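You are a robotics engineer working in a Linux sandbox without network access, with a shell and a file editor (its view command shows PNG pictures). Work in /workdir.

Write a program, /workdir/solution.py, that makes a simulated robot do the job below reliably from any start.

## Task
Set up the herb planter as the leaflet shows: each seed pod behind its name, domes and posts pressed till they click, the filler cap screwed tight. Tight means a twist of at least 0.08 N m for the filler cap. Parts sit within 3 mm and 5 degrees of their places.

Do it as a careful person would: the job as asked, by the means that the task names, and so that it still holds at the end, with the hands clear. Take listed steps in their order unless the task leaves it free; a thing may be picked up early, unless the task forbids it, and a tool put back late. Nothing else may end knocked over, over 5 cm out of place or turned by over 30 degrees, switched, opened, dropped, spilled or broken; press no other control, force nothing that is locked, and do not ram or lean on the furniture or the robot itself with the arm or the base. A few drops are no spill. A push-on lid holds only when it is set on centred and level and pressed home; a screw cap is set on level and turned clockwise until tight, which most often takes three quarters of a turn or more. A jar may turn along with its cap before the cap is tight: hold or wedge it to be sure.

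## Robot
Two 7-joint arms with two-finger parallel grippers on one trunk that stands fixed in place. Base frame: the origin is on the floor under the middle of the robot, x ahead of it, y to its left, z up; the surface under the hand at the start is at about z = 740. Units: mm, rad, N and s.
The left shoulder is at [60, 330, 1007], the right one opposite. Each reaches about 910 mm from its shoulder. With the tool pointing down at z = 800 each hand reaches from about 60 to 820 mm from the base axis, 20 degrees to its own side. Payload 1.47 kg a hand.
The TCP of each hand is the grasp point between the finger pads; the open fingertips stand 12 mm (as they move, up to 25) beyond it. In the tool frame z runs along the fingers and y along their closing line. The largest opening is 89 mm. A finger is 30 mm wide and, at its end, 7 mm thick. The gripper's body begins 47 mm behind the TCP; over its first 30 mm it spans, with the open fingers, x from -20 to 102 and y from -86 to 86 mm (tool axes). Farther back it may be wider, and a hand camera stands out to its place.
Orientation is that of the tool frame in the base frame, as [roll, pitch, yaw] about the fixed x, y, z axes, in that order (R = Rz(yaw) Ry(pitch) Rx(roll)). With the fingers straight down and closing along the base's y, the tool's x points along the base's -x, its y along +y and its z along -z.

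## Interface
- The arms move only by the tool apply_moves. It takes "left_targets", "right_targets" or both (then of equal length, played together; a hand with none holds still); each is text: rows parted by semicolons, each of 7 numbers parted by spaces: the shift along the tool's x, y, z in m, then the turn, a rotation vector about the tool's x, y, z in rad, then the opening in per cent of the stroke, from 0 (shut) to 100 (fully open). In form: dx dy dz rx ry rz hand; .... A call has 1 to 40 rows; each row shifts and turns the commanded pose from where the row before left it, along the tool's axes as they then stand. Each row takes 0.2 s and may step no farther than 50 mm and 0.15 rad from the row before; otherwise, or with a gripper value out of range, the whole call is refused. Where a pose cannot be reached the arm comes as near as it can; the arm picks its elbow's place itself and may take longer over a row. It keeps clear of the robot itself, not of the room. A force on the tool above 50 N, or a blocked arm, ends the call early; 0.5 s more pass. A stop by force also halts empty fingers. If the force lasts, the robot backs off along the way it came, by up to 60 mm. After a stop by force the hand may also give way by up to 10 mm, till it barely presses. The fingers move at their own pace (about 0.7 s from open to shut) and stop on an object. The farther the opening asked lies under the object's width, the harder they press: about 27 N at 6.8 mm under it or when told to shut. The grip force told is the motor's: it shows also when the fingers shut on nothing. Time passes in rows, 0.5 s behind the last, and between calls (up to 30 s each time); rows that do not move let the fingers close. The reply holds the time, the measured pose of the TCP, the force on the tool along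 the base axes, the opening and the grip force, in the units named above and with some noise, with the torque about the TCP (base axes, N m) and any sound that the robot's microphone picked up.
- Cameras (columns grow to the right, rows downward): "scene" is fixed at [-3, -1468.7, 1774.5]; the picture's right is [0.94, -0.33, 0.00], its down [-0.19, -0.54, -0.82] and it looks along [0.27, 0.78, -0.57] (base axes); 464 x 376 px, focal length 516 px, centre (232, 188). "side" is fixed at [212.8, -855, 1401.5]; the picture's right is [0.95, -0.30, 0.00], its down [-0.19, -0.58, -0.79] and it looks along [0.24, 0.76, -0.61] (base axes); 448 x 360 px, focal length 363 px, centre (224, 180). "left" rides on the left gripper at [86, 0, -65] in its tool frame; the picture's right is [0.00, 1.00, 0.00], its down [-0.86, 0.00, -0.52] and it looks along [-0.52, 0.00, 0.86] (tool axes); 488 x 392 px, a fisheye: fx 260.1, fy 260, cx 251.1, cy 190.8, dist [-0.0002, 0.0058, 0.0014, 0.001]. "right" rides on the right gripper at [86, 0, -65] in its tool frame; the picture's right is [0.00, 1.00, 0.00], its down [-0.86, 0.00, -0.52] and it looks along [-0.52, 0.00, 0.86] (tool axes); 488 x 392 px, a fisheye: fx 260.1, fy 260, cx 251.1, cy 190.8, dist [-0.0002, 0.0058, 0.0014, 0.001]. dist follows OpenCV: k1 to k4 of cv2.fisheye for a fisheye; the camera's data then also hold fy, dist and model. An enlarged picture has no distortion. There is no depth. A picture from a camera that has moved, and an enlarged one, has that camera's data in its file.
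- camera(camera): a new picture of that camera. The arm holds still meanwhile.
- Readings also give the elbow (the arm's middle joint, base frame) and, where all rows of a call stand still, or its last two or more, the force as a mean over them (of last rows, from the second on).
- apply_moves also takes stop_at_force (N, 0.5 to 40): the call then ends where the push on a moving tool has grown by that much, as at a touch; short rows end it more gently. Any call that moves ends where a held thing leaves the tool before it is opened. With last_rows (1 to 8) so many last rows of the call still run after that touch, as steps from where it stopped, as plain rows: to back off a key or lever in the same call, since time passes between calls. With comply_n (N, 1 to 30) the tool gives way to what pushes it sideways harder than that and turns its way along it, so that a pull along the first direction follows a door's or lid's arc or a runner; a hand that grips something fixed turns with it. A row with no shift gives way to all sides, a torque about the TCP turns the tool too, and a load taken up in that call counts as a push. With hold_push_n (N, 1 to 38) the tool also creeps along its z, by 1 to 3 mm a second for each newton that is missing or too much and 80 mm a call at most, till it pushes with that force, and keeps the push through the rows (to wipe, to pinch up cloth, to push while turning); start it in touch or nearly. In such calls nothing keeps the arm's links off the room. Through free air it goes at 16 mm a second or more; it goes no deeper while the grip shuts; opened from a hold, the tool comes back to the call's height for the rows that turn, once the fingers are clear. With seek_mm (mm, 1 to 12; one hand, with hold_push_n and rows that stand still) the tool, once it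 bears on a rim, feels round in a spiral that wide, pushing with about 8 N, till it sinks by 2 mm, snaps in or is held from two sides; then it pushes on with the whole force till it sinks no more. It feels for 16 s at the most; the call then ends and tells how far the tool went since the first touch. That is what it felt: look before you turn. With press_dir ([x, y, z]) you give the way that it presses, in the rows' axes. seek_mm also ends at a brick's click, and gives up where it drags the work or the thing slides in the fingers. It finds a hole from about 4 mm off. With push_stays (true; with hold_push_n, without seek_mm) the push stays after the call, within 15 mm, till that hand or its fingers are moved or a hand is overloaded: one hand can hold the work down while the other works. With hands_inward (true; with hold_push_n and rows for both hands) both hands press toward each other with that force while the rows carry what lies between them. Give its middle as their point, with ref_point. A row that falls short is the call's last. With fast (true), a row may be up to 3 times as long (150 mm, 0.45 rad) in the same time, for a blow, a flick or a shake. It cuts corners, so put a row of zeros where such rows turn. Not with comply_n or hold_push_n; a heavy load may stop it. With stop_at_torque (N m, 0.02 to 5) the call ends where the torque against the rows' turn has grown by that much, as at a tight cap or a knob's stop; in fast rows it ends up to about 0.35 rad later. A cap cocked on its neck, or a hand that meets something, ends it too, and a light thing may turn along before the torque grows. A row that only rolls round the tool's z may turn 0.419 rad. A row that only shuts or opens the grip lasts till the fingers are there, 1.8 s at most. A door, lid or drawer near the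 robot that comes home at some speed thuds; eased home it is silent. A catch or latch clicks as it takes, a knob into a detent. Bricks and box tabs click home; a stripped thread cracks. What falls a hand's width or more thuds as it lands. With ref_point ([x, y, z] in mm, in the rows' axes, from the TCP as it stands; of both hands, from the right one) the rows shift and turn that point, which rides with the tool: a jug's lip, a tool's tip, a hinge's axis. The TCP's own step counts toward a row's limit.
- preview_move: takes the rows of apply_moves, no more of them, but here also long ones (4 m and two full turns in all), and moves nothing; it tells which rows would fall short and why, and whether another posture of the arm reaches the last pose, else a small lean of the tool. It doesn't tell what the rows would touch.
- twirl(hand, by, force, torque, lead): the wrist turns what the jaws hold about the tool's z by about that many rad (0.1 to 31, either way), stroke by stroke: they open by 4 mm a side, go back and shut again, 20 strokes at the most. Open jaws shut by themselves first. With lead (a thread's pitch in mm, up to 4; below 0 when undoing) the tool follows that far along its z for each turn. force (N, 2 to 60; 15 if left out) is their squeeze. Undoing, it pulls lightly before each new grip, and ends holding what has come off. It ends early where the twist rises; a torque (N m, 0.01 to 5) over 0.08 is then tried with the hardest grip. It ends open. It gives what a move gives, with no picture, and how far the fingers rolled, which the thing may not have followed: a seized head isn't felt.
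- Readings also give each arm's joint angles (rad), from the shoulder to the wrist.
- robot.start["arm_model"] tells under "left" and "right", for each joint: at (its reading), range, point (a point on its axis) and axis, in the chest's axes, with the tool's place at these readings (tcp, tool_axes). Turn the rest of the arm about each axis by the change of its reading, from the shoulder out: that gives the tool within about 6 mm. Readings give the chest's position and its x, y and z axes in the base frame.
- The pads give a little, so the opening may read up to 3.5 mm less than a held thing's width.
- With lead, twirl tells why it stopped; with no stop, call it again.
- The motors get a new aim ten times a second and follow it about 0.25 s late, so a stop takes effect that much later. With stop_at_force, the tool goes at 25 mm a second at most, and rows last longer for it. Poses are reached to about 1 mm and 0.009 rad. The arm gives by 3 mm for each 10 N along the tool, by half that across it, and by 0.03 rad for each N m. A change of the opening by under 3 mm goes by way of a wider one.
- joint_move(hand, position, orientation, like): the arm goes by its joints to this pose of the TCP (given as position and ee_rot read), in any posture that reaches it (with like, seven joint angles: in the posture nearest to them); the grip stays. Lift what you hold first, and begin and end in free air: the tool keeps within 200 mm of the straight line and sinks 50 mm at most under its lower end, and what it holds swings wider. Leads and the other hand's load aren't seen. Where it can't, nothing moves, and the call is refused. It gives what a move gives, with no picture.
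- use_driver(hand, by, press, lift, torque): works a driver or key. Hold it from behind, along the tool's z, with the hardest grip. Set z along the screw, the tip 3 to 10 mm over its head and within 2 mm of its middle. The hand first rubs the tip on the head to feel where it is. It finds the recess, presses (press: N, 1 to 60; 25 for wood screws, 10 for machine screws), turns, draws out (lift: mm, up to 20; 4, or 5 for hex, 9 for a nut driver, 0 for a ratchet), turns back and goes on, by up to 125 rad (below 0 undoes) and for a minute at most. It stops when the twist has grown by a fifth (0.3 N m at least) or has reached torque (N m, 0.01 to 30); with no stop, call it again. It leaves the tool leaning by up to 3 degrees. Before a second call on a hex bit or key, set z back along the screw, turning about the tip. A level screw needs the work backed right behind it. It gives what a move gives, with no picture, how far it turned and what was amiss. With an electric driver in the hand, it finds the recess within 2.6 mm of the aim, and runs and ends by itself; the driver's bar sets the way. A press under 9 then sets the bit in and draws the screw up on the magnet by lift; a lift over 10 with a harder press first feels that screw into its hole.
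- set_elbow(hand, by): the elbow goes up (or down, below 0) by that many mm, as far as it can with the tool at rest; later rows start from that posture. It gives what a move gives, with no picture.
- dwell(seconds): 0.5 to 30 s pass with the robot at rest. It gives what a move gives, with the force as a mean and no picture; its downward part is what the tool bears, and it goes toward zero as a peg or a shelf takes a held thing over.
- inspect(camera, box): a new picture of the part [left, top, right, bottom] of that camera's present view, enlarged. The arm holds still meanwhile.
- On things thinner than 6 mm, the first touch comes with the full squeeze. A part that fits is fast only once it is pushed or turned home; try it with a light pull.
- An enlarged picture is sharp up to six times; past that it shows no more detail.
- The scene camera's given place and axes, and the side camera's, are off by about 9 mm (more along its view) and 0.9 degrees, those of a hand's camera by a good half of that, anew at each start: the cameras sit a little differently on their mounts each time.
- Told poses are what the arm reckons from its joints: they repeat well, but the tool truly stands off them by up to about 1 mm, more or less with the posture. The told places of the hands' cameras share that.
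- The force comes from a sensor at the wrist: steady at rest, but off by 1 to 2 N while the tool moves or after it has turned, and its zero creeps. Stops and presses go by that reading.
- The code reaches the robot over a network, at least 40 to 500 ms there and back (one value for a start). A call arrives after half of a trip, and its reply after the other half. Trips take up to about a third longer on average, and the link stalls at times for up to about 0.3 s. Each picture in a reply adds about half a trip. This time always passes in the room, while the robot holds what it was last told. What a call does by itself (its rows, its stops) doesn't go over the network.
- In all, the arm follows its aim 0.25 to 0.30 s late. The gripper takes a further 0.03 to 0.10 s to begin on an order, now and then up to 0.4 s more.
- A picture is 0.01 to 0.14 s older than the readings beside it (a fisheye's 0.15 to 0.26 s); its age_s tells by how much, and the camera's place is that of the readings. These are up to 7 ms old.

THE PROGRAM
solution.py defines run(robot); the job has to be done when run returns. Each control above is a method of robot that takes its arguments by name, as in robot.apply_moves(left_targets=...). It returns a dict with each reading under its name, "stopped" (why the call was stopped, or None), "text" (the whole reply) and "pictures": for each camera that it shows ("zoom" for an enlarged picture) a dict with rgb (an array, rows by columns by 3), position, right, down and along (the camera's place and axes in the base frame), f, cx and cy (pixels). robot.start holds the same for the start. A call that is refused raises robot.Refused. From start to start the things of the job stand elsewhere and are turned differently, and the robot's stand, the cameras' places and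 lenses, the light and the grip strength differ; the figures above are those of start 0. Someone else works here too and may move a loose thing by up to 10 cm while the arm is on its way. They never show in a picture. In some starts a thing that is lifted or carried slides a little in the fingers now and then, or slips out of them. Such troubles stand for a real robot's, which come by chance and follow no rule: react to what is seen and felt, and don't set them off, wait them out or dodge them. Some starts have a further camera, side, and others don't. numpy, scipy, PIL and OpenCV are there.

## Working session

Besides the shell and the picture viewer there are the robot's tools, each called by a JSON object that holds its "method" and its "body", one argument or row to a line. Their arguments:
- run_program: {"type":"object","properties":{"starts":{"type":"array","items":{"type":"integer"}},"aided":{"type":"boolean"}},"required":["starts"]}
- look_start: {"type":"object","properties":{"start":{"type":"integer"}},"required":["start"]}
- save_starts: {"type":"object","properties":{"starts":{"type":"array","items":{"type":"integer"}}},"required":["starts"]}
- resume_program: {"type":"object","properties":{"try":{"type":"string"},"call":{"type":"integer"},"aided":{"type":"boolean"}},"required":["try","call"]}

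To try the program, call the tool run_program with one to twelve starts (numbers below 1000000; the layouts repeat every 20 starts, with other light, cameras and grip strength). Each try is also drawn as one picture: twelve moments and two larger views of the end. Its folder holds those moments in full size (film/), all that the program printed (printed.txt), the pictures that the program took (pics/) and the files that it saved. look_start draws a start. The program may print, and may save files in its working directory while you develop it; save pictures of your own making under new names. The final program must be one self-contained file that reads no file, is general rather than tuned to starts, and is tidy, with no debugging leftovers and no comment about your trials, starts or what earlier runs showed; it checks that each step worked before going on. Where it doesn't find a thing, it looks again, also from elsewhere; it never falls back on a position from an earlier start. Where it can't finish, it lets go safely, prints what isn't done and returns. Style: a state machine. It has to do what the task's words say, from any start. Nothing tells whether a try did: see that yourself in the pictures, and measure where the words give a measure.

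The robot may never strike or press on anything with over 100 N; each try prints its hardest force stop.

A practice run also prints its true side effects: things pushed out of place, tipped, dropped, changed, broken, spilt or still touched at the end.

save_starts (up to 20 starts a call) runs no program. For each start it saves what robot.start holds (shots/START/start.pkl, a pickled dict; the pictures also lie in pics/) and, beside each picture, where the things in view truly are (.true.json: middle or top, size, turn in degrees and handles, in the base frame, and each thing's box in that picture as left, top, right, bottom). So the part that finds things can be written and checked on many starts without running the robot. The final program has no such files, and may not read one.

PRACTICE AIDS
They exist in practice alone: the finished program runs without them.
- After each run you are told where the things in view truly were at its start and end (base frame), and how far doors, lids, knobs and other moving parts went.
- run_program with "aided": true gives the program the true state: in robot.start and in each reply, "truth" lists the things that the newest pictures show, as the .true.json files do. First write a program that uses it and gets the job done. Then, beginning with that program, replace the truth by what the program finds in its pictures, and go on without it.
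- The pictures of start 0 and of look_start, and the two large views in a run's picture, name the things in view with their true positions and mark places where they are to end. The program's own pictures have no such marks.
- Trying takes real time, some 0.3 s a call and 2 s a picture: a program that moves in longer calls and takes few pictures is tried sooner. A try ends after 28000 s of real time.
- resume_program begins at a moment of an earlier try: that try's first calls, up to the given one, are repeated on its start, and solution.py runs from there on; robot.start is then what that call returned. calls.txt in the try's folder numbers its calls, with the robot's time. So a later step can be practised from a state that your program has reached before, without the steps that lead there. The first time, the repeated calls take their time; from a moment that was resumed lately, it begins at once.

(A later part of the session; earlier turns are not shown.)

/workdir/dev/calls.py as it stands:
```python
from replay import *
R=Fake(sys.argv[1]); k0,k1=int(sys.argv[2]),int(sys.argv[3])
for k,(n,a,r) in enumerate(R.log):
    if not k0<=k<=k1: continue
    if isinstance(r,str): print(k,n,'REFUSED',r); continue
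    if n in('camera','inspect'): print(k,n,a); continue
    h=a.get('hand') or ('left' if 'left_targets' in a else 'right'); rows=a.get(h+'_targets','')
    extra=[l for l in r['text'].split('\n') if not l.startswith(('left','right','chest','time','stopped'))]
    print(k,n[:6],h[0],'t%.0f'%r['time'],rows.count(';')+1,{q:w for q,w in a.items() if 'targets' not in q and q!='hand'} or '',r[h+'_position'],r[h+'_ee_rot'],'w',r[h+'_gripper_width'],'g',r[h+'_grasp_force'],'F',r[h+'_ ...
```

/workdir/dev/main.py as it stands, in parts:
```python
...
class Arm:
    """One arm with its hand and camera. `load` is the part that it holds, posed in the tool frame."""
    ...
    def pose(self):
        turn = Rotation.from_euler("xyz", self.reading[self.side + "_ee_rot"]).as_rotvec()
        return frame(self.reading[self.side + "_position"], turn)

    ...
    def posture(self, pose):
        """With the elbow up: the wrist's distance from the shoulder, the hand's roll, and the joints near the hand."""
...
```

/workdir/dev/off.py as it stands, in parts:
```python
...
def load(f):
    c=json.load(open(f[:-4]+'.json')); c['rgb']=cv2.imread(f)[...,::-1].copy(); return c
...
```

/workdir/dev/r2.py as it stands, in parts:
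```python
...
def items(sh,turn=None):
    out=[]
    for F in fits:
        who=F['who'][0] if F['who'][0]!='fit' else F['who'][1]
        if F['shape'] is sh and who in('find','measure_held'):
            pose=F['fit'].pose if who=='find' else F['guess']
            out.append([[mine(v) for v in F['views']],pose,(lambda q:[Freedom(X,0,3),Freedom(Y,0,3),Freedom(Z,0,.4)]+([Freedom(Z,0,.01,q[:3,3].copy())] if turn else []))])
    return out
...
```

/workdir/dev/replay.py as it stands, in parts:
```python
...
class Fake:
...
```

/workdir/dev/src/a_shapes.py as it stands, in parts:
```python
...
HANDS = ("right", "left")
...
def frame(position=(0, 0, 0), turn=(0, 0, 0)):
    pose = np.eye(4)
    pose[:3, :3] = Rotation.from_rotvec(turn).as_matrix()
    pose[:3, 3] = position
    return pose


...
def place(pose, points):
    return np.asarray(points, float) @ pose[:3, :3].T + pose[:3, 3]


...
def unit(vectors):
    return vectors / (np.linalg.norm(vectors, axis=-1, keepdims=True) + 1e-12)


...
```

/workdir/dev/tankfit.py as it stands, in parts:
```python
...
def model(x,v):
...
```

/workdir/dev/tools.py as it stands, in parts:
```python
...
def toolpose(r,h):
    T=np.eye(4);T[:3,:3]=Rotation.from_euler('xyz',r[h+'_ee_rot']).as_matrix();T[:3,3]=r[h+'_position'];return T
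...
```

{"method": "run_program", "body": {
  "starts": [0,1,2,3,6,7]
}}

```text
start 0: the program ran to its end; ended at 698 s after 304 calls; force stops 0; side effects: none; picture: runs/013_start0/film.png
truly, at the start (base frame, mm): planter tank middle [476.0, -35.0, 775.0], turned -81.0 degrees; planting deck middle [340.0, -79.0, 748.0], turned -89.0 degrees; net pot middle [347.0, 351.0, 767.0], turned -176.0 degrees; basil seed pod middle [646.0, -313.0, 772.0], turned -74.0 degrees; net pot middle [473.0, 366.0, 767.0], turned -14.0 degrees; sage seed pod middle [559.0, -279.0, 772.0], turned -101.0 degrees; net pot middle [392.0, 207.0, 767.0], turned 179.0 degrees; thyme seed pod middle [580.0, -422.0, 772.0], turned -99.0 degrees; net pot middle [739.0, 267.0, 767.0], turned 35.0 degrees; mint seed pod middle [518.0, -364.0, 772.0], turned -112.0 degrees; net pot middle [468.0, 228.0, 767.0], turned -25.0 degrees; chives seed pod middle [538.0, -468.0, 772.0], turned -92.0 degrees; lamp bar middle [616.0, -44.0, 750.0], turned -84.0 degrees; grow dome middle [341.0, -300.0, 755.0], turned -100.0 degrees; grow dome middle [337.0, -383.0, 755.0], turned -96.0 degrees; grow dome middle [482.0, -527.0, 755.0], turned -74.0 degrees
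truly, at the end (base frame, mm): planter tank middle [475.0, -36.0, 775.0], turned -81.0 degrees; planting deck middle [455.0, -39.0, 802.0], turned -81.0 degrees; net pot middle [466.0, -98.0, 795.0], turned 133.0 degrees; basil seed pod middle [437.0, 82.0, 802.0], turned -18.0 degrees; net pot middle [456.0, -38.0, 795.0], turned -68.0 degrees; sage seed pod middle [447.0, 22.0, 802.0], turned -61.0 degrees; net pot middle [447.0, 22.0, 795.0], turned 155.0 degrees; thyme seed pod middle [456.0, -38.0, 802.0], turned -45.0 degrees; net pot middle [474.0, -157.0, 795.0], turned 0.0 degrees; mint seed pod middle [466.0, -97.0, 802.0], turned -77.0 degrees; net pot middle [438.0, 81.0, 795.0], turned -45.0 degrees; chives seed pod middle [474.0, -156.0, 802.0], turned -49.0 degrees; lamp bar middle [455.0, -39.0, 947.0], turned -81.0 degrees; grow dome middle [466.0, -98.0, 828.0], turned -76.0 degrees; grow dome middle [447.0, 22.0, 828.0], turned -42.0 degrees; grow dome middle [456.0, -38.0, 828.0], turned -6.0 degrees
304 The planter is set up.
real 955 cpu 42 calls 305

start 1: the program ran to its end; ended at 513 s after 220 calls; force stops 0; side effects: herbs seed basil is still touched; picture: runs/013_start1/film.png
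truly, at the start (base frame, mm): planter tank middle [520.0, 39.0, 775.0], turned -94.0 degrees; planting deck middle [391.0, 18.0, 748.0], turned -92.0 degrees; net pot middle [401.0, 259.0, 767.0], turned 44.0 degrees; basil seed pod middle [720.0, -214.0, 772.0], turned -83.0 degrees; net pot middle [400.0, 410.0, 767.0], turned -67.0 degrees; sage seed pod middle [638.0, -230.0, 772.0], turned -109.0 degrees; net pot middle [478.0, 275.0, 767.0], turned -105.0 degrees; thyme seed pod middle [669.0, -327.0, 772.0], turned -67.0 degrees; net pot middle [626.0, 434.0, 767.0], turned 122.0 degrees; mint seed pod middle [653.0, -280.0, 772.0], turned -91.0 degrees; net pot middle [499.0, 397.0, 767.0], turned -121.0 degrees; chives seed pod middle [605.0, -353.0, 772.0], turned -86.0 degrees; lamp bar middle [644.0, -4.0, 750.0], turned 92.0 degrees; grow dome middle [403.0, -194.0, 755.0], turned 83.0 degrees; grow dome middle [406.0, -271.0, 755.0], turned 0.0 degrees; grow dome middle [404.0, -393.0, 755.0], turned -72.0 degrees
truly, at the end (base frame, mm): planter tank middle [519.0, 38.0, 775.0], turned -94.0 degrees; planting deck middle [499.0, 39.0, 802.0], turned -94.0 degrees; net pot middle [495.0, -21.0, 795.0], turned 9.0 degrees; basil seed pod middle [571.0, 47.0, 912.0], turned -45.0 degrees; net pot middle [499.0, 39.0, 795.0], turned -115.0 degrees; sage seed pod middle [638.0, -230.0, 772.0], turned -109.0 degrees; net pot middle [507.0, 158.0, 795.0], turned -132.0 degrees; thyme seed pod middle [669.0, -327.0, 772.0], turned -67.0 degrees; net pot middle [504.0, 99.0, 795.0], turned 71.0 degrees; mint seed pod middle [653.0, -280.0, 772.0], turned -91.0 degrees; net pot middle [491.0, -80.0, 795.0], turned -126.0 degrees; chives seed pod middle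 [605.0, -353.0, 772.0], turned -86.0 degrees; lamp bar middle [644.0, -4.0, 750.0], turned 92.0 degrees; grow dome middle [403.0, -194.0, 755.0], turned 83.0 degrees; grow dome middle [406.0, -271.0, 755.0], turned 0.0 degrees; grow dome middle [404.0, -393.0, 755.0], turned -72.0 degrees
65 pick (net pot): the fingers shut to 0 mm
110 lower (net pot): it caught on the way down
172 carry (basil pod): the arm did not get there
180 carry (basil pod): the arm did not get there
188 carry (basil pod): the arm did not get there
196 carry (basil pod): the arm did not get there
204 carry (basil pod): the arm did not get there
212 carry (basil pod): the arm did not get there
220 carry (basil pod): the arm did not get there
220 Not done: basil pod, sage pod, thyme pod, mint pod, chives pod, dome, dome, dome, dome, dome, post, post, lamp bar
real 763 cpu 48 calls 221

start 2: the program ran to its end; ended at 429 s after 186 calls; force stops 0; side effects: herbs pot0 is still touched; picture: runs/013_start2/film.png
truly, at the start (base frame, mm): planter tank middle [540.0, -29.0, 775.0], turned -89.0 degrees; planting deck middle [407.0, -74.0, 748.0], turned -89.0 degrees; net pot middle [569.0, 220.0, 767.0], turned 111.0 degrees; basil seed pod middle [652.0, -314.0, 772.0], turned -100.0 degrees; net pot middle [426.0, 358.0, 767.0], turned 2.0 degrees; sage seed pod middle [594.0, -300.0, 772.0], turned -5.0 degrees; net pot middle [394.0, 269.0, 767.0], turned -76.0 degrees; thyme seed pod middle [748.0, -363.0, 772.0], turned -86.0 degrees; net pot middle [641.0, 361.0, 767.0], turned -49.0 degrees; mint seed pod middle [637.0, -392.0, 772.0], turned -107.0 degrees; net pot middle [421.0, 170.0, 767.0], turned 110.0 degrees; chives seed pod middle [610.0,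 -450.0, 772.0], turned -95.0 degrees; lamp bar middle [648.0, -41.0, 750.0], turned -93.0 degrees; grow dome middle [425.0, -279.0, 755.0], turned 83.0 degrees; grow dome middle [426.0, -393.0, 755.0], turned -98.0 degrees; grow dome middle [425.0, -463.0, 755.0], turned -80.0 degrees
truly, at the end (base frame, mm): planter tank middle [540.0, -29.0, 775.0], turned -89.0 degrees; planting deck middle [519.0, -31.0, 802.0], turned -89.0 degrees; net pot middle [522.0, -80.0, 890.0], turned 83.0 degrees; basil seed pod middle [652.0, -314.0, 772.0], turned -100.0 degrees; net pot middle [519.0, -30.0, 795.0], turned -39.0 degrees; sage seed pod middle [594.0, -300.0, 772.0], turned -5.0 degrees; net pot middle [518.0, 30.0, 795.0], turned -107.0 degrees; thyme seed pod middle [748.0, -363.0, 772.0], turned -86.0 degrees; net pot middle [641.0, 361.0, 767.0], turned -49.0 degrees; mint seed pod middle [637.0, -392.0, 772.0], turned -107.0 degrees; net pot middle [516.0, 89.0, 795.0], turned 113.0 degrees; chives seed pod middle [610.0, -450.0, 772.0], turned -95.0 degrees; lamp bar middle [648.0, -41.0, 750.0], turned -93.0 degrees; grow dome middle [425.0, -279.0, 755.0], turned 83.0 degrees; grow dome middle [426.0, -393.0, 755.0], turned -98.0 degrees; grow dome middle [425.0, -463.0, 755.0], turned -80.0 degrees
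52 carry (deck): stopped in row 3 (left hand): the held thing left the tool; the commanded pose is now the measured one
138 carry (net pot): the arm did not get there
146 carry (net pot): the arm did not get there
154 carry (net pot): the arm did not get there
162 carry (net pot): the arm did not get there
170 carry (net pot): the arm did not get there
178 carry (net pot): the arm did not get there
186 carry (net pot): the arm did not get there
186 Not done: net pot, net pot, basil pod, sage pod, thyme pod, mint pod, chives pod, dome, dome, dome, dome, dome, post, post, lamp b
real 652 cpu 47 calls 187

start 3: the program ran to its end; ended at 772 s after 345 calls; force stops 0; side effects: none; picture: runs/013_start3/film.png
truly, at the start (base frame, mm): planter tank middle [555.0, -119.0, 775.0], turned -91.0 degrees; planting deck middle [439.0, -151.0, 748.0], turned -86.0 degrees; net pot middle [577.0, 293.0, 767.0], turned -2.0 degrees; basil seed pod middle [586.0, -388.0, 772.0], turned -103.0 degrees; net pot middle [466.0, 317.0, 767.0], turned 77.0 degrees; sage seed pod middle [620.0, -341.0, 772.0], turned -86.0 degrees; net pot middle [506.0, 177.0, 767.0], turned 126.0 degrees; thyme seed pod middle [768.0, -455.0, 772.0], turned -4.0 degrees; net pot middle [680.0, 338.0, 767.0], turned 25.0 degrees; mint seed pod middle [699.0, -392.0, 772.0], turned -58.0 degrees; net pot middle [747.0, 260.0, 767.0], turned -160.0 degrees; chives seed pod middle [629.0, -491.0, 772.0], turned -78.0 degrees; lamp bar middle [699.0, -103.0, 750.0], turned 94.0 degrees; grow dome middle [431.0, -378.0, 755.0], turned -91.0 degrees; grow dome middle [456.0, -446.0, 755.0], turned 13.0 degrees; grow dome middle [520.0, -576.0, 755.0], turned -82.0 degrees
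truly, at the end (base frame, mm): planter tank middle [555.0, -119.0, 775.0], turned -91.0 degrees; planting deck middle [534.0, -119.0, 802.0], turned -91.0 degrees; net pot middle [534.0, -178.0, 795.0], turned -49.0 degrees; basil seed pod middle [537.0, 1.0, 802.0], turned -58.0 degrees; net pot middle [535.0, -118.0, 795.0], turned 32.0 degrees; sage seed pod middle [536.0, -59.0, 802.0], turned 3.0 degrees; net pot middle [537.0, 1.0, 795.0], turned 117.0 degrees; thyme seed pod middle [535.0, -119.0, 802.0], turned 54.0 degrees; net pot middle [536.0, -58.0, 795.0], turned -20.0 degrees; mint seed pod middle [534.0, -179.0, 802.0], turned -29.0 degrees; net pot middle [533.0, -239.0, 795.0], turned -170.0 degrees; chives seed pod middle [532.0, -239.0, 802.0], turned 34.0 degrees; lamp bar middle [534.0, -119.0, 947.0], turned 89.0 degrees; grow dome middle [535.0, -118.0, 828.0], turned -46.0 degrees; grow dome middle [536.0, -58.0, 828.0], turned 102.0 degrees; grow dome middle [537.0, 1.0, 828.0], turned -8.0 degrees
186 carry (chives pod): stopped in row 10 (right hand): the held thing left the tool; the commanded pose is now the measured one
201 scan (chives pod): the arm did not get there
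345 The planter is set up.
real 1024 cpu 46 calls 346

start 6: the program ran to its end; ended at 661 s after 304 calls; force stops 0; side effects: none; picture: runs/013_start6/film.png
truly, at the start (base frame, mm): planter tank middle [431.0, -18.0, 775.0], turned -84.0 degrees; planting deck middle [309.0, -46.0, 748.0], turned -92.0 degrees; net pot middle [373.0, 245.0, 767.0], turned -69.0 degrees; basil seed pod middle [645.0, -275.0, 772.0], turned -119.0 degrees; net pot middle [469.0, 296.0, 767.0], turned -91.0 degrees; sage seed pod middle [527.0, -249.0, 772.0], turned -70.0 degrees; net pot middle [479.0, 459.0, 767.0], turned -9.0 degrees; thyme seed pod middle [617.0, -344.0, 772.0], turned -107.0 degrees; net pot middle [555.0, 370.0, 767.0], turned 91.0 degrees; mint seed pod middle [564.0, -304.0, 772.0], turned -105.0 degrees; net pot middle [732.0, 257.0, 767.0], turned 79.0 degrees; chives seed pod middle [504.0, -412.0, 772.0], turned -17.0 degrees; lamp bar middle [587.0, -13.0, 750.0], turned -89.0 degrees; grow dome middle [314.0, -265.0, 755.0], turned -87.0 degrees; grow dome middle [363.0, -343.0, 755.0], turned -110.0 degrees; grow dome middle [372.0, -433.0, 755.0], turned -23.0 degrees
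truly, at the end (base frame, mm): planter tank middle [430.0, -19.0, 775.0], turned -85.0 degrees; planting deck middle [410.0, -20.0, 802.0], turned -85.0 degrees; net pot middle [399.0, 101.0, 795.0], turned -78.0 degrees; basil seed pod middle [400.0, 101.0, 802.0], turned -73.0 degrees; net pot middle [410.0, -19.0, 795.0], turned -119.0 degrees; sage seed pod middle [405.0, 40.0, 802.0], turned -36.0 degrees; net pot middle [405.0, 41.0, 795.0], turned -66.0 degrees; thyme seed pod middle [410.0, -19.0, 802.0], turned -57.0 degrees; net pot middle [417.0, -79.0, 795.0], turned 63.0 degrees; mint seed pod middle [416.0, -79.0, 802.0], turned -70.0 degrees; net pot middle [422.0, -139.0, 795.0], turned 84.0 degrees; chives seed pod middle [422.0, -140.0, 802.0], turned 17.0 degrees; lamp bar middle [410.0, -20.0, 947.0], turned -85.0 degrees; grow dome middle [399.0, 101.0, 828.0], turned -54.0 degrees; grow dome middle [410.0, -19.0, 828.0], turned -60.0 degrees; grow dome middle [405.0, 41.0, 828.0], turned 38.0 degrees
304 The planter is set up.
real 984 cpu 42 calls 305

start 7: the program ran to its end; ended at 729 s after 299 calls; force stops 0; side effects: none; picture: runs/013_start7/film.png
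truly, at the start (base frame, mm): planter tank middle [521.0, -5.0, 775.0], turned -93.0 degrees; planting deck middle [395.0, -30.0, 748.0], turned -96.0 degrees; net pot middle [399.0, 270.0, 767.0], turned -63.0 degrees; basil seed pod middle [666.0, -230.0, 772.0], turned -98.0 degrees; net pot middle [597.0, 380.0, 767.0], turned 58.0 degrees; sage seed pod middle [582.0, -232.0, 772.0], turned -72.0 degrees; net pot middle [776.0, 235.0, 767.0], turned 169.0 degrees; thyme seed pod middle [716.0, -287.0, 772.0], turned -114.0 degrees; net pot middle [485.0, 451.0, 767.0], turned -19.0 degrees; mint seed pod middle [583.0, -284.0, 772.0], turned -100.0 degrees; net pot middle [558.0, 248.0, 767.0], turned 82.0 degrees; chives seed pod middle [609.0, -353.0, 772.0], turned -107.0 degrees; lamp bar middle [641.0, -3.0, 750.0], turned -88.0 degrees; grow dome middle [381.0, -269.0, 755.0], turned -5.0 degrees; grow dome middle [413.0, -342.0, 755.0], turned -79.0 degrees; grow dome middle [426.0, -466.0, 755.0], turned -72.0 degrees
truly, at the end (base frame, mm): planter tank middle [520.0, -6.0, 775.0], turned -93.0 degrees; planting deck middle [500.0, -4.0, 802.0], turned -93.0 degrees; net pot middle [500.0, -4.0, 795.0], turned -61.0 degrees; basil seed pod middle [666.0, -230.0, 772.0], turned -98.0 degrees; net pot middle [503.0, 56.0, 795.0], turned 9.0 degrees; sage seed pod middle [582.0, -232.0, 772.0], turned -72.0 degrees; net pot middle [495.0, -64.0, 795.0], turned 119.0 degrees; thyme seed pod middle [716.0, -287.0, 772.0], turned -114.0 degrees; net pot middle [460.0, 287.0, 758.0], turned 29.0 degrees; mint seed pod middle [583.0, -284.0, 772.0], turned -100.0 degrees; net pot middle [505.0, 115.0, 795.0], turned 65.0 degrees; chives seed pod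 middle [609.0, -353.0, 772.0], turned -107.0 degrees; lamp bar middle [641.0, -3.0, 750.0], turned -88.0 degrees; grow dome middle [381.0, -269.0, 755.0], turned -5.0 degrees; grow dome middle [413.0, -342.0, 755.0], turned -79.0 degrees; grow dome middle [426.0, -466.0, 755.0], turned -72.0 degrees
56 lower (deck): it caught on the way down
71 lower (deck): it caught on the way down
86 lower (deck): it caught on the way down
125 carry (net pot): stopped in row 11 (left hand): the held thing left the tool; the commanded pose is now the measured one
185 choose (net pot): there is none that a hand can take to its place
204 survey (net pot): not found: net pot
223 survey (net pot): not found: net pot
242 survey (net pot): not found: net pot
261 survey (net pot): not found: net pot
280 survey (net pot): not found: net pot
299 survey (net pot): not found: net pot
299 Not done: net pot, basil pod, sage pod, thyme pod, mint pod, chives pod, dome, dome, dome, dome, dome, post, post, lamp bar
real 1006 cpu 103 calls 300
```

```bash
cd /workdir/dev; python calls.py 013_start1 60 67 | cut -c1-260; python calls.py 013_start1 104 111 | cut -c1-260;  python calls.py 013_start1 170 173 | cut -c1-400; echo; python calls.py 013_start2 50 56 | cut -c1-300; python calls.py 013_start2 136 138 | cut -c1-400; echo; python calls.py 013_start3 184 189 | cut -c1-300;  python calls.py 013_start3 199 201 | cut -c1-400; echo;  python calls.py 013_start7 53 57 | cut -c1-260; python calls.py 013_start7 123 128 | cut -c1-300
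```

```text
60 apply_ r t178 18  [330.3, -579.9, 1080.1] [-3.14, 0.002, 0.942] w 68.4 g 0.0 F [0.7, -0.1, -0.1] Tz 0.01  
61 apply_ l t184 26  [623.4, 433.1, 865.8] [3.141, 0.0, -0.522] w 60.8 g 0.1 F [-0.1, 1.0, -1.0] Tz 0.02  
62 camera {'camera': 'left'}
63 apply_ l t186 3  [625.2, 431.9, 820.0] [3.141, 0.0, -0.522] w 60.8 g 0.0 F [-0.3, 0.8, -1.4] Tz 0.02  
64 apply_ l t188 7 {'stop_at_force': 5} [625.1, 431.9, 798.0] [3.141, 0.0, -0.522] w 60.8 g 0.0 F [-0.1, 0.1, -0.1] Tz 0.0  
65 apply_ l t190 2  [625.0, 431.9, 798.0] [3.141, 0.0, -0.522] w 0.0 g 19.2 F [0.0, 0.1, 0.2] Tz 0.0  
66 dwell r t191 1 {'seconds': 1.0} [330.4, -579.6, 1080.1] [-3.142, 0.002, 0.944] w 68.4 g 0.0 F [0.3, -0.3, -0.1] Tz 0.02  
67 dwell r t193 1 {'seconds': 1.0} [330.4, -579.6, 1080.1] [-3.142, 0.002, 0.944] w 68.4 g 0.0 F [0.2, -0.4, 0.0] Tz 0.01  
104 apply_ l t270 7 {'stop_at_force': 5} [572.6, 498.9, 798.8] [-3.14, 0.002, -0.263] w 60.8 g 0.1 F [0.0, 0.3, 0.1] Tz 0.01  
105 apply_ l t272 2  [572.7, 499.0, 799.1] [-3.14, 0.002, -0.263] w 46.4 g 23.6 F [0.0, 0.1, 0.2] Tz 0.0  
106 apply_ l t273 4  [572.0, 499.0, 866.6] [-3.14, 0.002, -0.263] w 46.4 g 24.2 F [-0.2, 0.0, -0.1] Tz 0.0  
107 apply_ l t278 21  [502.4, 98.7, 897.0] [-3.14, 0.0, -1.115] w 46.4 g 23.8 F [0.0, 0.2, 0.3] Tz 0.01  
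108 camera {'camera': 'left'}
109 apply_ l t280 4  [502.8, 96.0, 874.4] [-3.138, -0.046, -1.117] w 46.4 g 23.9 F [-0.2, 0.0, 0.3] Tz 0.01  
110 apply_ l t282 13 {'stop_at_force': 5} [503.6, 96.2, 869.0] [-3.138, -0.046, -1.117] w 46.4 g 24.0 F [-0.1, 0.2, 0.5] Tz 0.0 stopped in row 4 (left hand): the force on the tool changed by as much as w 
111 dwell r t283 1 {'seconds': 1.0} [329.7, -579.7, 1079.9] [-3.138, 0.002, 0.943] w 88.7 g 0.1 F [0.2, 0.0, -0.3] Tz 0.02  
170 apply_ r t394 2  [719.8, -213.9, 814.6] [-3.14, 0.0, 0.265] w 26.4 g 23.8 F [0.3, 0.1, 0.6] Tz 0.01  
171 apply_ r t396 4  [719.4, -213.3, 882.7] [-3.14, 0.0, 0.265] w 26.4 g 24.1 F [0.3, 0.0, -0.1] Tz -0.01  
172 apply_ r t399 17  [574.8, 40.1, 957.6] [3.14, -0.002, 0.925] w 26.4 g 23.9 F [-0.4, 0.3, -0.2] Tz 0.0  
173 dwell r t400 1 {'seconds': 1.0} [575.2, 39.3, 957.3] [-3.142, -0.002, 0.923] w 26.4 g 24.4 F [-0.2, 0.5, -0.3] Tz -0.01  

50 apply_ l t155 2  [406.6, -75.3, 769.2] [3.138, -0.002, -1.55] w 58.0 g 27.8 F [0.0, -0.1, -0.2] Tz 0.02  
51 apply_ l t156 4  [405.9, -75.3, 837.5] [3.138, -0.002, -1.55] w 52.4 g 2.7 F [0.1, -0.2, -0.4] Tz -0.01  
52 apply_ l t157 8  [408.0, -76.0, 864.1] [-3.14, -0.01, -1.55] w 0.0 g 19.9 F [0.7, 0.5, 0.2] Tz 0.0 stopped in row 3 (left hand): the held thing left the tool; the commanded p 
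53 dwell r t159 1 {'seconds': 1.0} [328.3, -579.1, 1079.7] [-3.14, -0.002, 0.934] w 43.2 g 0.0 F [-0.4, -0.1, -0.1] Tz 0.0  
54 dwell r t160 1 {'seconds': 1.0} [328.3, -579.1, 1079.7] [-3.14, -0.002, 0.934] w 43.2 g 0.1 F [-0.2, 0.1, -0.1] Tz 0.0  
55 apply_ l t162 2  [406.5, -75.8, 862.1] [3.141, -0.007, -1.55] w 68.0 g 0.1 F [0.1, -0.1, 0.0] Tz 0.0  
56 apply_ l t164 8  [458.5, 34.4, 1057.2] [-3.14, -0.372, -1.772] w 88.7 g 0.0 F [-0.2, 0.6, -1.0] Tz 0.05  
136 apply_ l t314 2  [570.7, 219.9, 798.7] [-3.14, -0.003, -0.785] w 46.4 g 27.7 F [0.3, 0.0, -0.3] Tz 0.0  
137 apply_ l t315 4  [570.3, 219.3, 866.5] [-3.14, -0.003, -0.785] w 46.4 g 27.6 F [-0.3, 0.1, -0.5] Tz 0.01  
138 apply_ l t318 13  [521.8, -81.1, 917.3] [-3.14, -0.005, -1.271] w 46.4 g 27.6 F [0.6, 0.2, -0.1] Tz 0.02  

184 apply_ r t431 2  [630.0, -491.5, 816.8] [-3.141, -0.002, 0.262] w 26.7 g 21.8 F [-0.5, -0.6, 0.0] Tz -0.01  
185 apply_ r t433 4  [630.0, -491.3, 884.6] [-3.141, -0.003, 0.262] w 26.7 g 21.7 F [-0.2, -0.3, -0.5] Tz 0.0  
186 apply_ r t435 10  [531.4, -238.5, 925.6] [3.138, -0.002, 0.767] w 0.0 g 15.5 F [-0.2, 0.1, 0.1] Tz 0.0 stopped in row 10 (right hand): the held thing left the tool; the commanded ['heard: thud']
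187 dwell r t437 1 {'seconds': 1.0} [531.4, -238.4, 925.7] [3.14, -0.002, 0.765] w 0.0 g 15.7 F [-0.1, -0.1, 0.2] Tz -0.01  
188 dwell r t439 1 {'seconds': 1.0} [531.4, -238.4, 925.7] [3.14, -0.002, 0.765] w 0.0 g 15.5 F [-0.2, 0.1, 0.1] Tz 0.0  
189 apply_ r t440 2  [531.4, -238.4, 925.7] [3.14, -0.002, 0.765] w 37.0 g 0.1 F [-0.2, 0.2, -0.2] Tz 0.0  
199 apply_ l t462 18  [476.7, -48.6, 1046.9] [-3.14, -0.363, -1.771] w 88.8 g 0.1 F [-0.7, 0.4, -0.7] Tz 0.04  
200 camera {'camera': 'left'}
201 apply_ l t466 16  [633.4, -36.2, 1048.3] [3.138, -0.367, 0.035] w 88.8 g 0.1 F [-0.2, -0.1, -0.3] Tz 0.0  

53 apply_ l t177 9  [433.9, 223.8, 999.9] [3.138, 0.194, 2.259] w 88.8 g 0.2 F [-0.9, 0.7, 1.8] Tz 0.0  
54 camera {'camera': 'left'}
55 apply_ r t179 4  [499.0, -3.3, 832.5] [3.138, -0.007, 1.522] w 58.0 g 28.0 F [-0.4, 0.3, -0.8] Tz 0.0  
56 apply_ r t181 5 {'stop_at_force': 5} [498.9, -3.6, 828.1] [3.14, 0.0, 1.517] w 58.0 g 28.0 F [-0.3, -0.4, -0.8] Tz 0.0 stopped in row 4 (right hand): the force on the tool changed by as much as  
57 dwell r t183 1 {'seconds': 1.0} [499.0, -3.5, 828.4] [-3.141, -0.009, 1.517] w 58.0 g 28.0 F [-1.9, 0.3, -0.7] Tz -0.29  
123 apply_ l t325 2  [486.9, 451.3, 799.1] [3.14, -0.005, -0.264] w 45.1 g 27.9 F [-0.1, -0.3, -0.2] Tz 0.0  
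124 apply_ l t327 4  [486.7, 451.4, 866.8] [3.14, -0.003, -0.264] w 45.1 g 28.4 F [0.0, 0.1, -0.5] Tz 0.01  
125 apply_ l t330 15  [497.9, 164.3, 915.7] [3.136, -0.004, -0.873] w 0.0 g 21.9 F [0.1, -2.5, -0.4] Tz 0.02 stopped in row 11 (left hand): the held thing left the tool; the commanded  ['heard: thud']
126 dwell r t332 1 {'seconds': 1.0} [330.2, -579.8, 1081.3] [3.138, 0.001, 0.941] w 68.3 g 0.0 F [0.3, 0.0, 0.2] Tz 0.0  
127 dwell r t334 1 {'seconds': 1.0} [330.2, -579.8, 1081.3] [3.138, 0.001, 0.941] w 68.3 g 0.0 F [0.1, 0.0, 0.2] Tz 0.0  
128 apply_ l t335 2  [497.9, 167.8, 916.2] [3.14, -0.002, -0.866] w 57.1 g 0.1 F [0.2, -0.3, -0.5] Tz 0.01  
```

View /workdir/runs/013_start0/film.png

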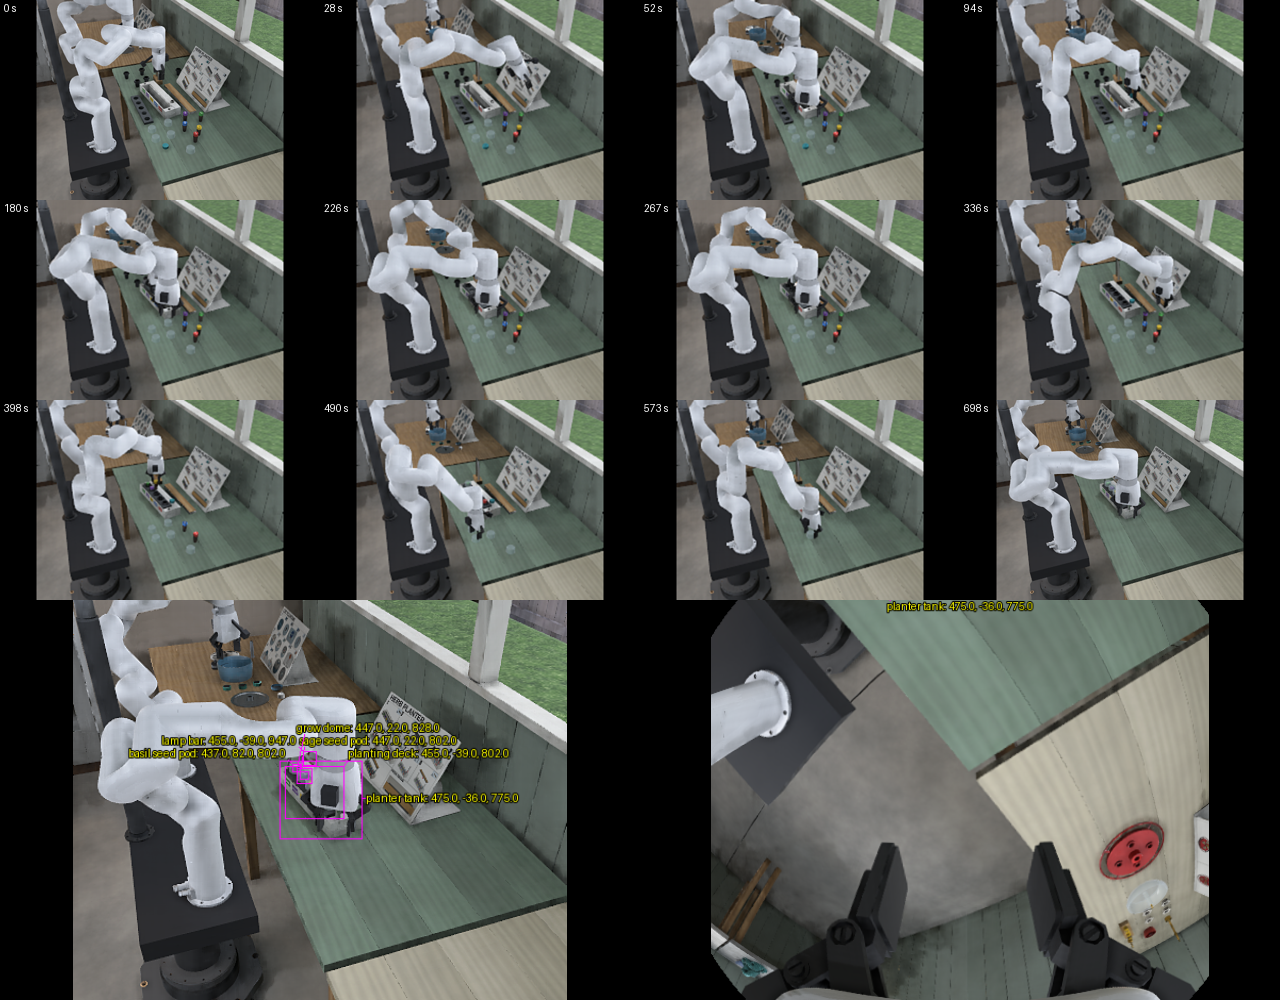

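```bash
cd /workdir/dev; cat > q.py <<'E'
from replay import *
key=sys.argv[1]
R=Fake(key); A={h:Arm(R,h) for h in HANDS}
if len(sys.argv)==2:
    for h in HANDS: print(h,R.start['arm_model'][h]['range'])
for k in map(int,sys.argv[2:]):
    n,a,r=R.log[k]; h='left' if 'left_targets' in a else 'right'; arm=A[h]; arm.reading=r
    kk=k-1
    while h+'_position' not in R.log[kk][2]: kk-=1
    T=toolpose(R.log[kk][2],h)
    for row in a[h+'_targets'].split(';'):
        v=np.array(list(map(float,row.split()))); T=T@frame(v[:3]*1000,v[3:6])
    print(k,h,'goal',T[:3,3],'got',arm.pose[:3,3],'span goal %.0f got %.0f'%(arm.posture(T)[0],arm.posture(arm.pose)[0]),'roll %.2f'%arm.posture(T)[1],r[h+'_joint angles'],r[h+'_elbow'],'other',r[('left' if h=='right' else 'right')+'_elbow'])
    print('   ',[l for l in r['text'].split('\n') if not l.startswith(('left_','right_','chest','time'))])
E
python q.py 013_start1; python q.py 013_start1 171 172 180; python q.py 013_start2 137 138 146; python q.py 013_start3 199 201; python -c "
import pickle,numpy as np
s=pickle.load(open('/workdir/shots/1/start.pkl','rb'))
for k,v in s['arm_model']['right'].items(): print(k,v)
for i in range(20):
    s=pickle.load(open('/workdir/shots/%d/start.pkl'%i,'rb')); print(i,s['chest position'],s['arm_model']['right']['point'][0],s['arm_model']['left']['point'][0], s['pictures']['scene']['position'])
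"
```

```text
right [[-3.05433, 3.05433], [-2.02458, 2.05949], [-3.05433, 3.05433], [-0.05236, 3.15905], [-3.05433, 3.05433], [-1.65806, 3.10669], [-3.05433, 3.05433]]
left [[-3.05433, 3.05433], [-2.02458, 2.05949], [-3.05433, 3.05433], [-0.05236, 3.15905], [-3.05433, 3.05433], [-1.65806, 3.10669], [-3.05433, 3.05433]]
171 right goal [ 719.85 -213.99  882.6 ] got [ 719.4 -213.3  882.7] span goal 607 got 606 roll 0.09 [2.836, -0.988, -2.229, 1.093, -0.738, 1.37, 0.229] [323.0, -368.9, 1142.0] other [0.0, 314.1, 1298.0]
    ["right joints allow a turn about the tool's z of: [2.967, -3.316]"]
172 right goal [504.95 160.36 924.38] got [574.8  40.1 957.6] span goal 609 got 591 roll 0.41 [3.063, -1.15, -1.588, 1.175, -1.175, 1.712, 0.195] [331.0, -299.0, 1126.0] other [0.0, 314.1, 1298.0]
    ['right hand out of reach, approached as far as the arm can: row 11 (row 11: joint 1 at its end (1 is at the shoulder); short by 22.0 mm and 0.052 rad)', "right joints allow a turn about the tool's z of: [2.793, -3.142]"]
180 right goal [507.86 158.68 923.89] got [574.5  40.3 957.1] span goal 610 got 591 roll 0.42 [3.06, -1.171, -1.559, 1.178, -1.204, 1.726, 0.195] [333.1, -299.9, 1121.1] other [-28.9, 350.9, 1290.0]
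    ['right hand out of reach, approached as far as the arm can: row 1 (row 1: joint 1 at its end (1 is at the shoulder); short by 34.0 mm and 0.07 rad)', "right joints allow a turn about the tool's z of: [2.793, -3.142]"]
137 left goal [570.53 219.96 866.7 ] got [570.3 219.3 866.5] span goal 458 got 458 roll -0.57 [2.314, -0.653, -1.934, 1.939, -0.707, 1.058, -0.093] [226.1, 438.9, 1229.0] other [-61.0, -430.0, 1259.9]
    ["left joints allow a turn about the tool's z of: [3.142, -3.491]"]
138 left goal [520.29 -91.53 896.22] got [521.8 -81.1 917.3] span goal 563 got 563 roll -0.55 [3.061, -1.176, -1.606, 1.361, -1.18, 1.614, 0.014] [334.9, 298.9, 1118.1] other [-61.0, -430.0, 1259.9]
    ['left hand out of reach, approached as far as the arm can: row 10 (row 10: joint 1 at its end (1 is at the shoulder); short by 10.0 mm and 0.017 rad)', "left joints allow a turn about the tool's z of: [2.967, -2.967]"]
146 left goal [520.02 -90.9  895.85] got [521.9 -80.5 920.7] span goal 563 got 564 roll -0.55 [3.061, -1.19, -1.581, 1.356, -1.197, 1.634, 0.016] [335.9, 300.1, 1115.1] other [-64.0, -530.0, 1190.0]
    ['left hand out of reach, approached as far as the arm can: row 2 (row 2: joint 1 at its end (1 is at the shoulder); short by 10.0 mm and 0.017 rad)', "left joints allow a turn about the tool's z of: [2.967, -2.967]"]
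199 left goal [ 476.54  -48.29 1048.16] got [ 476.7  -48.6 1046.9] span goal 520 got 519 roll -1.27 [2.658, -0.426, -1.822, 1.702, -0.12, 1.122, -0.962] [201.0, 347.0, 1268.9] other [-69.1, -497.1, 1216.9]
    ["left joints allow a turn about the tool's z of: [2.618, -4.189]"]
201 left goal [ 644.83  -36.26 1048.28] got [ 633.4  -36.2 1048.3] span goal 609 got 592 roll 0.88 [3.06, -1.014, -1.587, 1.168, -1.381, 1.613, 1.127] [313.1, 297.9, 1161.2] other [-70.1, -497.0, 1216.9]
    ['left hand out of reach, approached as far as the arm can: row 14 (row 14: joint 1 at its end (1 is at the shoulder); short by 12.0 mm and 0.14 rad)', "left joints allow a turn about the tool's z of: [4.189, -1.92]"]
at [0.65781, -0.21625, 0.01326, 1.9724, 0.00227, 1.38544, -2.47156]
range [[-3.05433, 3.05433], [-2.02458, 2.05949], [-3.05433, 3.05433], [-0.05236, 3.15905], [-3.05433, 3.05433], [-1.65806, 3.10669], [-3.05433, 3.05433]]
point [[60.0, -330.0, 0.0], [60.0, -330.0, 0.0], [10.2, -368.4, 286.2], [50.4, -336.5, 297.4], [325.3, -118.4, 310.5], [325.3, -118.4, 310.5], [384.9, -71.2, 213.5]]
axis [[0.0, 0.0, 1.0], [-0.6113, 0.7914, 0.0], [-0.1698, -0.1312, 0.9767], [-0.6216, 0.7833, -0.0029], [0.7702, 0.6105, -0.1843], [-0.6213, 0.7836, -0.0007], [0.0004, -0.0005, -1.0]]
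slides [False, False, False, False, False, False, False]
tcp [384.9, -71.3, 63.7]
tool_axes [[-1.0, -0.0003, -0.0004], [-0.0003, 1.0, -0.0005], [0.0004, -0.0005, -1.0]]
0 [0.1, -0.0, 1007.0] [60.0, -330.0, 0.0] [60.0, 330.0, 0.0] [   -3.  -1468.7  1774.5]
1 [-0.0, -0.1, 1007.1] [60.0, -330.0, 0.0] [60.0, 330.0, 0.0] [ 346.  1195.5 1570.7]
2 [-0.1, 0.1, 1007.1] [60.0, -330.0, 0.0] [60.0, 330.0, 0.0] [ 405.9  555.7 1739.2]
3 [0.0, -0.0, 1007.1] [60.0, -330.0, 0.0] [60.0, 330.0, 0.0] [ -12.8 -972.6 1822.4]
4 [-0.2, 0.1, 1006.9] [60.0, -330.0, 0.0] [60.0, 330.0, 0.0] [  54.1 -814.4 1484.6]
5 [0.1, 0.1, 1007.0] [60.0, -330.0, 0.0] [60.0, 330.0, 0.0] [ 134.4  509.2 2043.6]
6 [-0.1, 0.1, 1006.8] [60.0, -330.0, 0.0] [60.0, 330.0, 0.0] [ 266.8 -731.3 1481.1]
7 [0.1, -0.1, 1007.0] [60.0, -330.0, 0.0] [60.0, 330.0, 0.0] [ 564.2 -665.6 1630.2]
8 [-0.0, -0.1, 1007.0] [60.0, -330.0, 0.0] [60.0, 330.0, 0.0] [ 644.1 -685.6 1504.7]
9 [-0.1, -0.0, 1006.9] [60.0, -330.0, 0.0] [60.0, 330.0, 0.0] [-106.7  318.2 1651.2]
10 [-0.1, -0.0, 1007.0] [60.0, -330.0, 0.0] [60.0, 330.0, 0.0] [ 772.7 -504.5 1659.8]
11 [-0.1, -0.0, 1006.9] [60.0, -330.0, 0.0] [60.0, 330.0, 0.0] [ 697.7  597.4 1478.6]
12 [-0.1, -0.2, 1006.9] [60.0, -330.0, 0.0] [60.0, 330.0, 0.0] [ 913.8  402.8 1664.3]
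13 [0.1, -0.1, 1007.1] [60.0, -330.0, 0.0] [60.0, 330.0, 0.0] [ 915.6  637.4 1879.5]
14 [0.0, 0.1, 1007.1] [60.0, -330.0, 0.0] [60.0, 330.0, 0.0] [  356.3 -1162.   1562.6]
15 [0.0, 0.2, 1007.0] [60.0, -330.0, 0.0] [60.0, 330.0, 0.0] [ -90.9  396.2 1599.6]
16 [0.2, -0.1, 1007.1] [60.0, -330.0, 0.0] [60.0, 330.0, 0.0] [ 830.3  819.8 1535.6]
17 [0.1, 0.0, 1006.9] [60.0, -330.0, 0.0] [60.0, 330.0, 0.0] [ 261.  -794.5 1412.5]
18 [-0.0, 0.0, 1007.0] [60.0, -330.0, 0.0] [60.0, 330.0, 0.0] [ 951.5 -758.  1489.6]
19 [0.1, 0.1, 1007.0] [60.0, -330.0, 0.0] [60.0, 330.0, 0.0] [ 159.3 -701.4 1473.9]
```

```bash
cd /workdir/dev; cat > sw.py <<'E'
from replay import *
def fk(model,q):
    T=np.eye(4); pts=[]
    for p,a,at,v in zip(model['point'],model['axis'],model['at'],q):
        p=np.array(p); pts.append(place(T,p))
        T=T@frame(p,unit(np.array(a))*(v-at))@frame(-p)
    E=np.eye(4);E[:3,:3]=np.array(model['tool_axes']).T;E[:3,3]=model['tcp']
    return T@E,np.array(pts)
if __name__=='__main__':
  key,h=sys.argv[1:3]; R=Fake(key); arm=Arm(R,h); M=R.start['arm_model'][h]; ch=np.array(R.start['chest position'])
  for k,(n,a,r) in enumerate(R.log):
    if n!='apply_moves' or h+'_targets' not in a or a[h+'_targets'].count(';')<7 or 'stop_at_force' in a: continue
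    q=r[h+'_joint angles']; T,p=fk(M,q); S,E,W=p[0],p[3],p[4]; u=unit(W-S); up=unit(Z-u*u[2]); side=np.cross(u,up)*-arm.sign
    e=E-S; arm.reading=r
    print(k,np.int32(r[h+'_position']),'err %.1f'%np.linalg.norm(T[:3,3]+ch-arm.pose[:3,3]),'span %.0f/%.0f bear %.2f swivel %.2f'%(np.linalg.norm(W-S),arm.posture(arm.pose)[0],-arm.sign*math.atan2(u[1],u[0]),math.atan2(e@side,e@up)),np.round(q,1))
E
python sw.py 013_start3 left | cut -c1-130; python sw.py 013_start2 left | cut -c1-130 | head -30
```

```text
1 [ 329  580 1078] err 0.6 span 437/432 bear -0.85 swivel 0.61 [ 0.3 -0.6 -0.8  2.1 -0.4  1.5 -1.3]
17 [ 461  -94 1000] err 1.1 span 556/556 bear 0.85 swivel -0.09 [ 1.   0.4 -0.2  1.5  0.   1.3 -2. ]
19 [ 555  -61 1022] err 0.2 span 559/557 bear 0.58 swivel -0.13 [ 0.8  0.4 -0.3  1.5  0.5  1.1 -1.2]
21 [ 557  -60 1022] err 0.3 span 540/542 bear 0.77 swivel -0.29 [ 1.3  0.4 -0.7  1.6  0.   1.   0.7]
23 [ 555  -18 1019] err 0.2 span 620/619 bear 0.71 swivel -0.63 [ 1.1  0.8 -0.9  1.   0.4  1.7  2. ]
25 [ 625  213 1047] err 1.0 span 464/464 bear 0.24 swivel -0.03 [ 1.2  0.  -0.9  2.  -0.1  0.7  0.3]
27 [ 422  225 1047] err 0.3 span 390/392 bear -0.14 swivel 0.98 [ 1.4 -0.9 -1.   2.3 -0.3  1.2 -1. ]
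29 [ 329  579 1080] err 0.8 span 448/433 bear -0.90 swivel 1.14 [ 0.8 -0.9 -0.9  2.  -0.7  1.8 -1. ]
45 [ 438 -151  837] err 0.7 span 545/542 bear 0.94 swivel -0.36 [ 1.3  0.7 -0.6  1.6  0.4  1.  -0.9]
51 [ 533 -118  858] err 1.1 span 588/586 bear 0.79 swivel -0.40 [ 1.1  0.8 -0.5  1.3  0.4  1.2 -1. ]
62 [506 176 867] err 0.5 span 412/410 bear 0.37 swivel -0.21 [ 1.3  0.2 -1.   2.2  0.3  0.9 -0.7]
68 [536   1 897] err 0.5 span 524/521 bear 0.64 swivel -0.37 [ 1.2  0.5 -0.7  1.7  0.4  1.1 -0.7]
75 [679 337 868] err 0.5 span 559/554 bear 0.03 swivel -0.56 [ 0.6  0.8 -0.8  1.5  0.6  1.2 -0.9]
81 [534 -59 897] err 0.9 span 558/556 bear 0.72 swivel -0.39 [ 1.2  0.6 -0.7  1.5  0.4  1.2 -0.9]
88 [466 317 867] err 0.5 span 350/349 bear -0.00 swivel 0.15 [ 1.2 -0.2 -1.2  2.4 -0.2  0.8 -0.3]
94 [ 534 -119  897] err 0.1 span 596/594 bear 0.79 swivel -0.45 [ 1.1  0.8 -0.6  1.2  0.5  1.3 -0.8]
101 [575 293 868] err 0.9 span 422/415 bear 0.13 swivel -0.35 [ 1.1  0.4 -1.1  2.1  0.6  0.7 -0.6]
107 [ 531 -177  896] err 0.8 span 597/593 bear 0.84 swivel -0.49 [ 1.2  0.8 -0.7  1.2  0.6  1.1 -0.5]
114 [745 263 866] err 1.0 span 586/581 bear 0.06 swivel -0.47 [ 0.4  0.8 -0.6  1.3  0.8  1.1 -1.4]
120 [ 528 -235  896] err 0.5 span 603/599 bear 0.90 swivel -0.47 [ 1.2  0.9 -0.6  1.2  0.6  1.  -0.5]
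127 [ 330  580 1079] err 0.5 span 450/434 bear -0.91 swivel 1.24 [ 0.8 -1.  -0.9  2.  -0.8  1.8 -0.9]
199 [ 476  -48 1046] err 0.4 span 517/519 bear 0.56 swivel 0.48 [ 2.7 -0.4 -1.8  1.7 -0.1  1.1 -1. ]
201 [ 633  -36 1048] err 1.0 span 602/592 bear 0.59 swivel 1.22 [ 3.1 -1.  -1.6  1.2 -1.4  1.6  1.1]
204 [ 471  -48 1048] err 0.3 span 563/552 bear 0.49 swivel 1.70 [ 2.9 -1.3 -1.2  1.4 -1.1  1.8 -0.8]
206 [ 646  -40 1048] err 0.7 span 602/592 bear 0.54 swivel 1.27 [ 3.  -1.  -1.6  1.2 -1.4  1.5  0.8]
208 [ 626  216 1047] err 0.7 span 487/464 bear 0.06 swivel 1.41 [ 2.1 -1.2 -1.2  1.9 -1.4  1.4  0.7]
210 [ 426  223 1048] err 0.3 span 437/421 bear -0.17 swivel 1.90 [ 2.  -1.6 -0.9  2.1 -0.9  1.8 -0.7]
212 [ 329  580 1080] err 0.5 span 466/433 bear -0.95 swivel 2.00 [ 1.3 -1.5 -0.7  1.9 -1.1  2.3 -0.6]
313 [670 208 971] err 0.7 span 596/585 bear 0.13 swivel 1.43 [ 2.6 -1.2 -1.5  1.2 -1.3  1.8 -0.1]
319 [538  53 985] err 1.5 span 544/526 bear 0.43 swivel 1.44 [ 2.7 -1.2 -1.3  1.6 -1.2  1.8 -0.1]
326 [ 329  579 1082] err 0.4 span 471/435 bear -0.94 swivel 2.13 [ 1.4 -1.5 -0.7  1.9 -1.1  2.4 -0.6]
335 [ 571  128 1071] err 0.8 span 568/564 bear 0.22 swivel 0.90 [ 2.5 -0.7 -1.6  1.4 -0.6  1.6  2. ]
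337 [ 456  104 1070] err 0.4 span 449/447 bear 0.42 swivel 0.44 [ 1.6 -0.4 -0.9  2.  -0.3  1.2  3. ]
345 [ 330  580 1081] err 0.4 span 471/433 bear -0.95 swivel 2.25 [ 1.5 -1.6 -0.6  1.9 -1.2  2.5 -0.5]
1 [ 329  580 1080] err 0.2 span 442/433 bear -0.88 swivel 0.87 [ 0.6 -0.8 -0.9  2.  -0.6  1.6 -1.1]
17 [ 445   -2 1001] err 0.7 span 488/488 bear 0.75 swivel -0.07 [ 1.4  0.1 -0.6  1.8  0.   1.2 -2.1]
19 [ 536   30 1024] err 0.9 span 509/506 bear 0.46 swivel -0.18 [ 1.2  0.2 -0.8  1.7  0.6  1.2 -1.4]
21 [ 538   29 1023] err 0.6 span 476/478 bear 0.65 swivel -0.13 [ 1.6  0.1 -1.   1.9 -0.1  0.9  0.7]
23 [ 539   71 1019] err 0.8 span 560/558 bear 0.61 swivel -0.55 [ 1.4  0.5 -1.1  1.5  0.3  1.5  1.8]
25 [ 628  304 1056] err 0.3 span 459/457 bear 0.02 swivel 0.17 [ 1.5 -0.1 -1.4  2.  -0.3  0.7  0.2]
27 [ 423  312 1057] err 0.4 span 412/411 bear -0.41 swivel 1.26 [ 1.3 -1.1 -1.   2.2 -0.5  1.4 -1. ]
29 [ 330  580 1080] err 0.2 span 451/435 bear -0.91 swivel 1.24 [ 0.8 -1.  -0.9  2.  -0.8  1.8 -0.9]
45 [404 -75 837] err 0.6 span 467/462 bear 0.92 swivel -0.36 [ 1.6  0.5 -0.8  1.9  0.5  0.9 -1. ]
52 [408 -76 864] err 0.4 span 472/468 bear 0.91 swivel -0.34 [ 1.6  0.5 -0.8  1.9  0.4  0.9 -1. ]
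56 [ 458   34 1057] err 0.9 span 476/477 bear 0.48 swivel 0.08 [ 1.5 -0.1 -0.9  1.9  0.3  1.2 -1.4]
58 [ 631   57 1057] err 0.9 span 553/553 bear 0.57 swivel -0.48 [ 1.3  0.5 -1.1  1.5  0.3  1.1  0.5]
60 [ 628  301 1057] err 0.6 span 463/461 bear 0.06 swivel 0.12 [ 1.5 -0.1 -1.4  2.  -0.3  0.8  0.4]
62 [ 421  311 1056] err 0.8 span 396/393 bear -0.43 swivel 1.33 [ 1.3 -1.2 -1.   2.2 -0.5  1.4 -0.8]
64 [ 330  580 1080] err 0.5 span 453/434 bear -0.92 swivel 1.34 [ 0.9 -1.1 -0.9  2.  -0.8  1.9 -0.9]
74 [413 -73 837] err 0.4 span 477/467 bear 0.77 swivel 0.66 [ 3.  -0.7 -2.   1.9 -0.8  1.  -0.2]
80 [518 -29 856] err 0.6 span 526/516 bear 0.59 swivel 0.82 [ 2.9 -0.9 -2.   1.7 -0.9  1.2 -0.4]
90 [ 330  579 1080] err 0.1 span 455/434 bear -0.92 swivel 1.47 [ 1.  -1.2 -0.9  2.  -0.9  1.9 -0.8]
106 [393 269 865] err 0.6 span 305/285 bear 0.01 swivel 0.85 [ 1.5 -0.8 -1.2  2.6 -0.9  1.1  0.1]
112 [518  29 895] err 0.5 span 503/492 bear 0.50 swivel 0.79 [ 2.7 -0.8 -1.8  1.8 -0.8  1.2 -0.2]
119 [426 357 866] err 0.5 span 327/310 bear -0.22 swivel 0.77 [ 1.3 -0.7 -1.3  2.5 -0.8  1.1  0.1]
125 [518 -31 895] err 1.1 span 533/525 bear 0.60 swivel 0.76 [ 3.  -0.8 -2.   1.6 -0.8  1.3 -0.2]
132 [570 220 866] err 0.7 span 467/458 bear 0.13 swivel 0.62 [ 2.3 -0.7 -1.9  1.9 -0.7  1.1 -0.1]
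138 [521 -81 917] err 1.1 span 576/563 bear 0.65 swivel 1.28 [ 3.1 -1.2 -1.6  1.4 -1.2  1.6  0. ]
```

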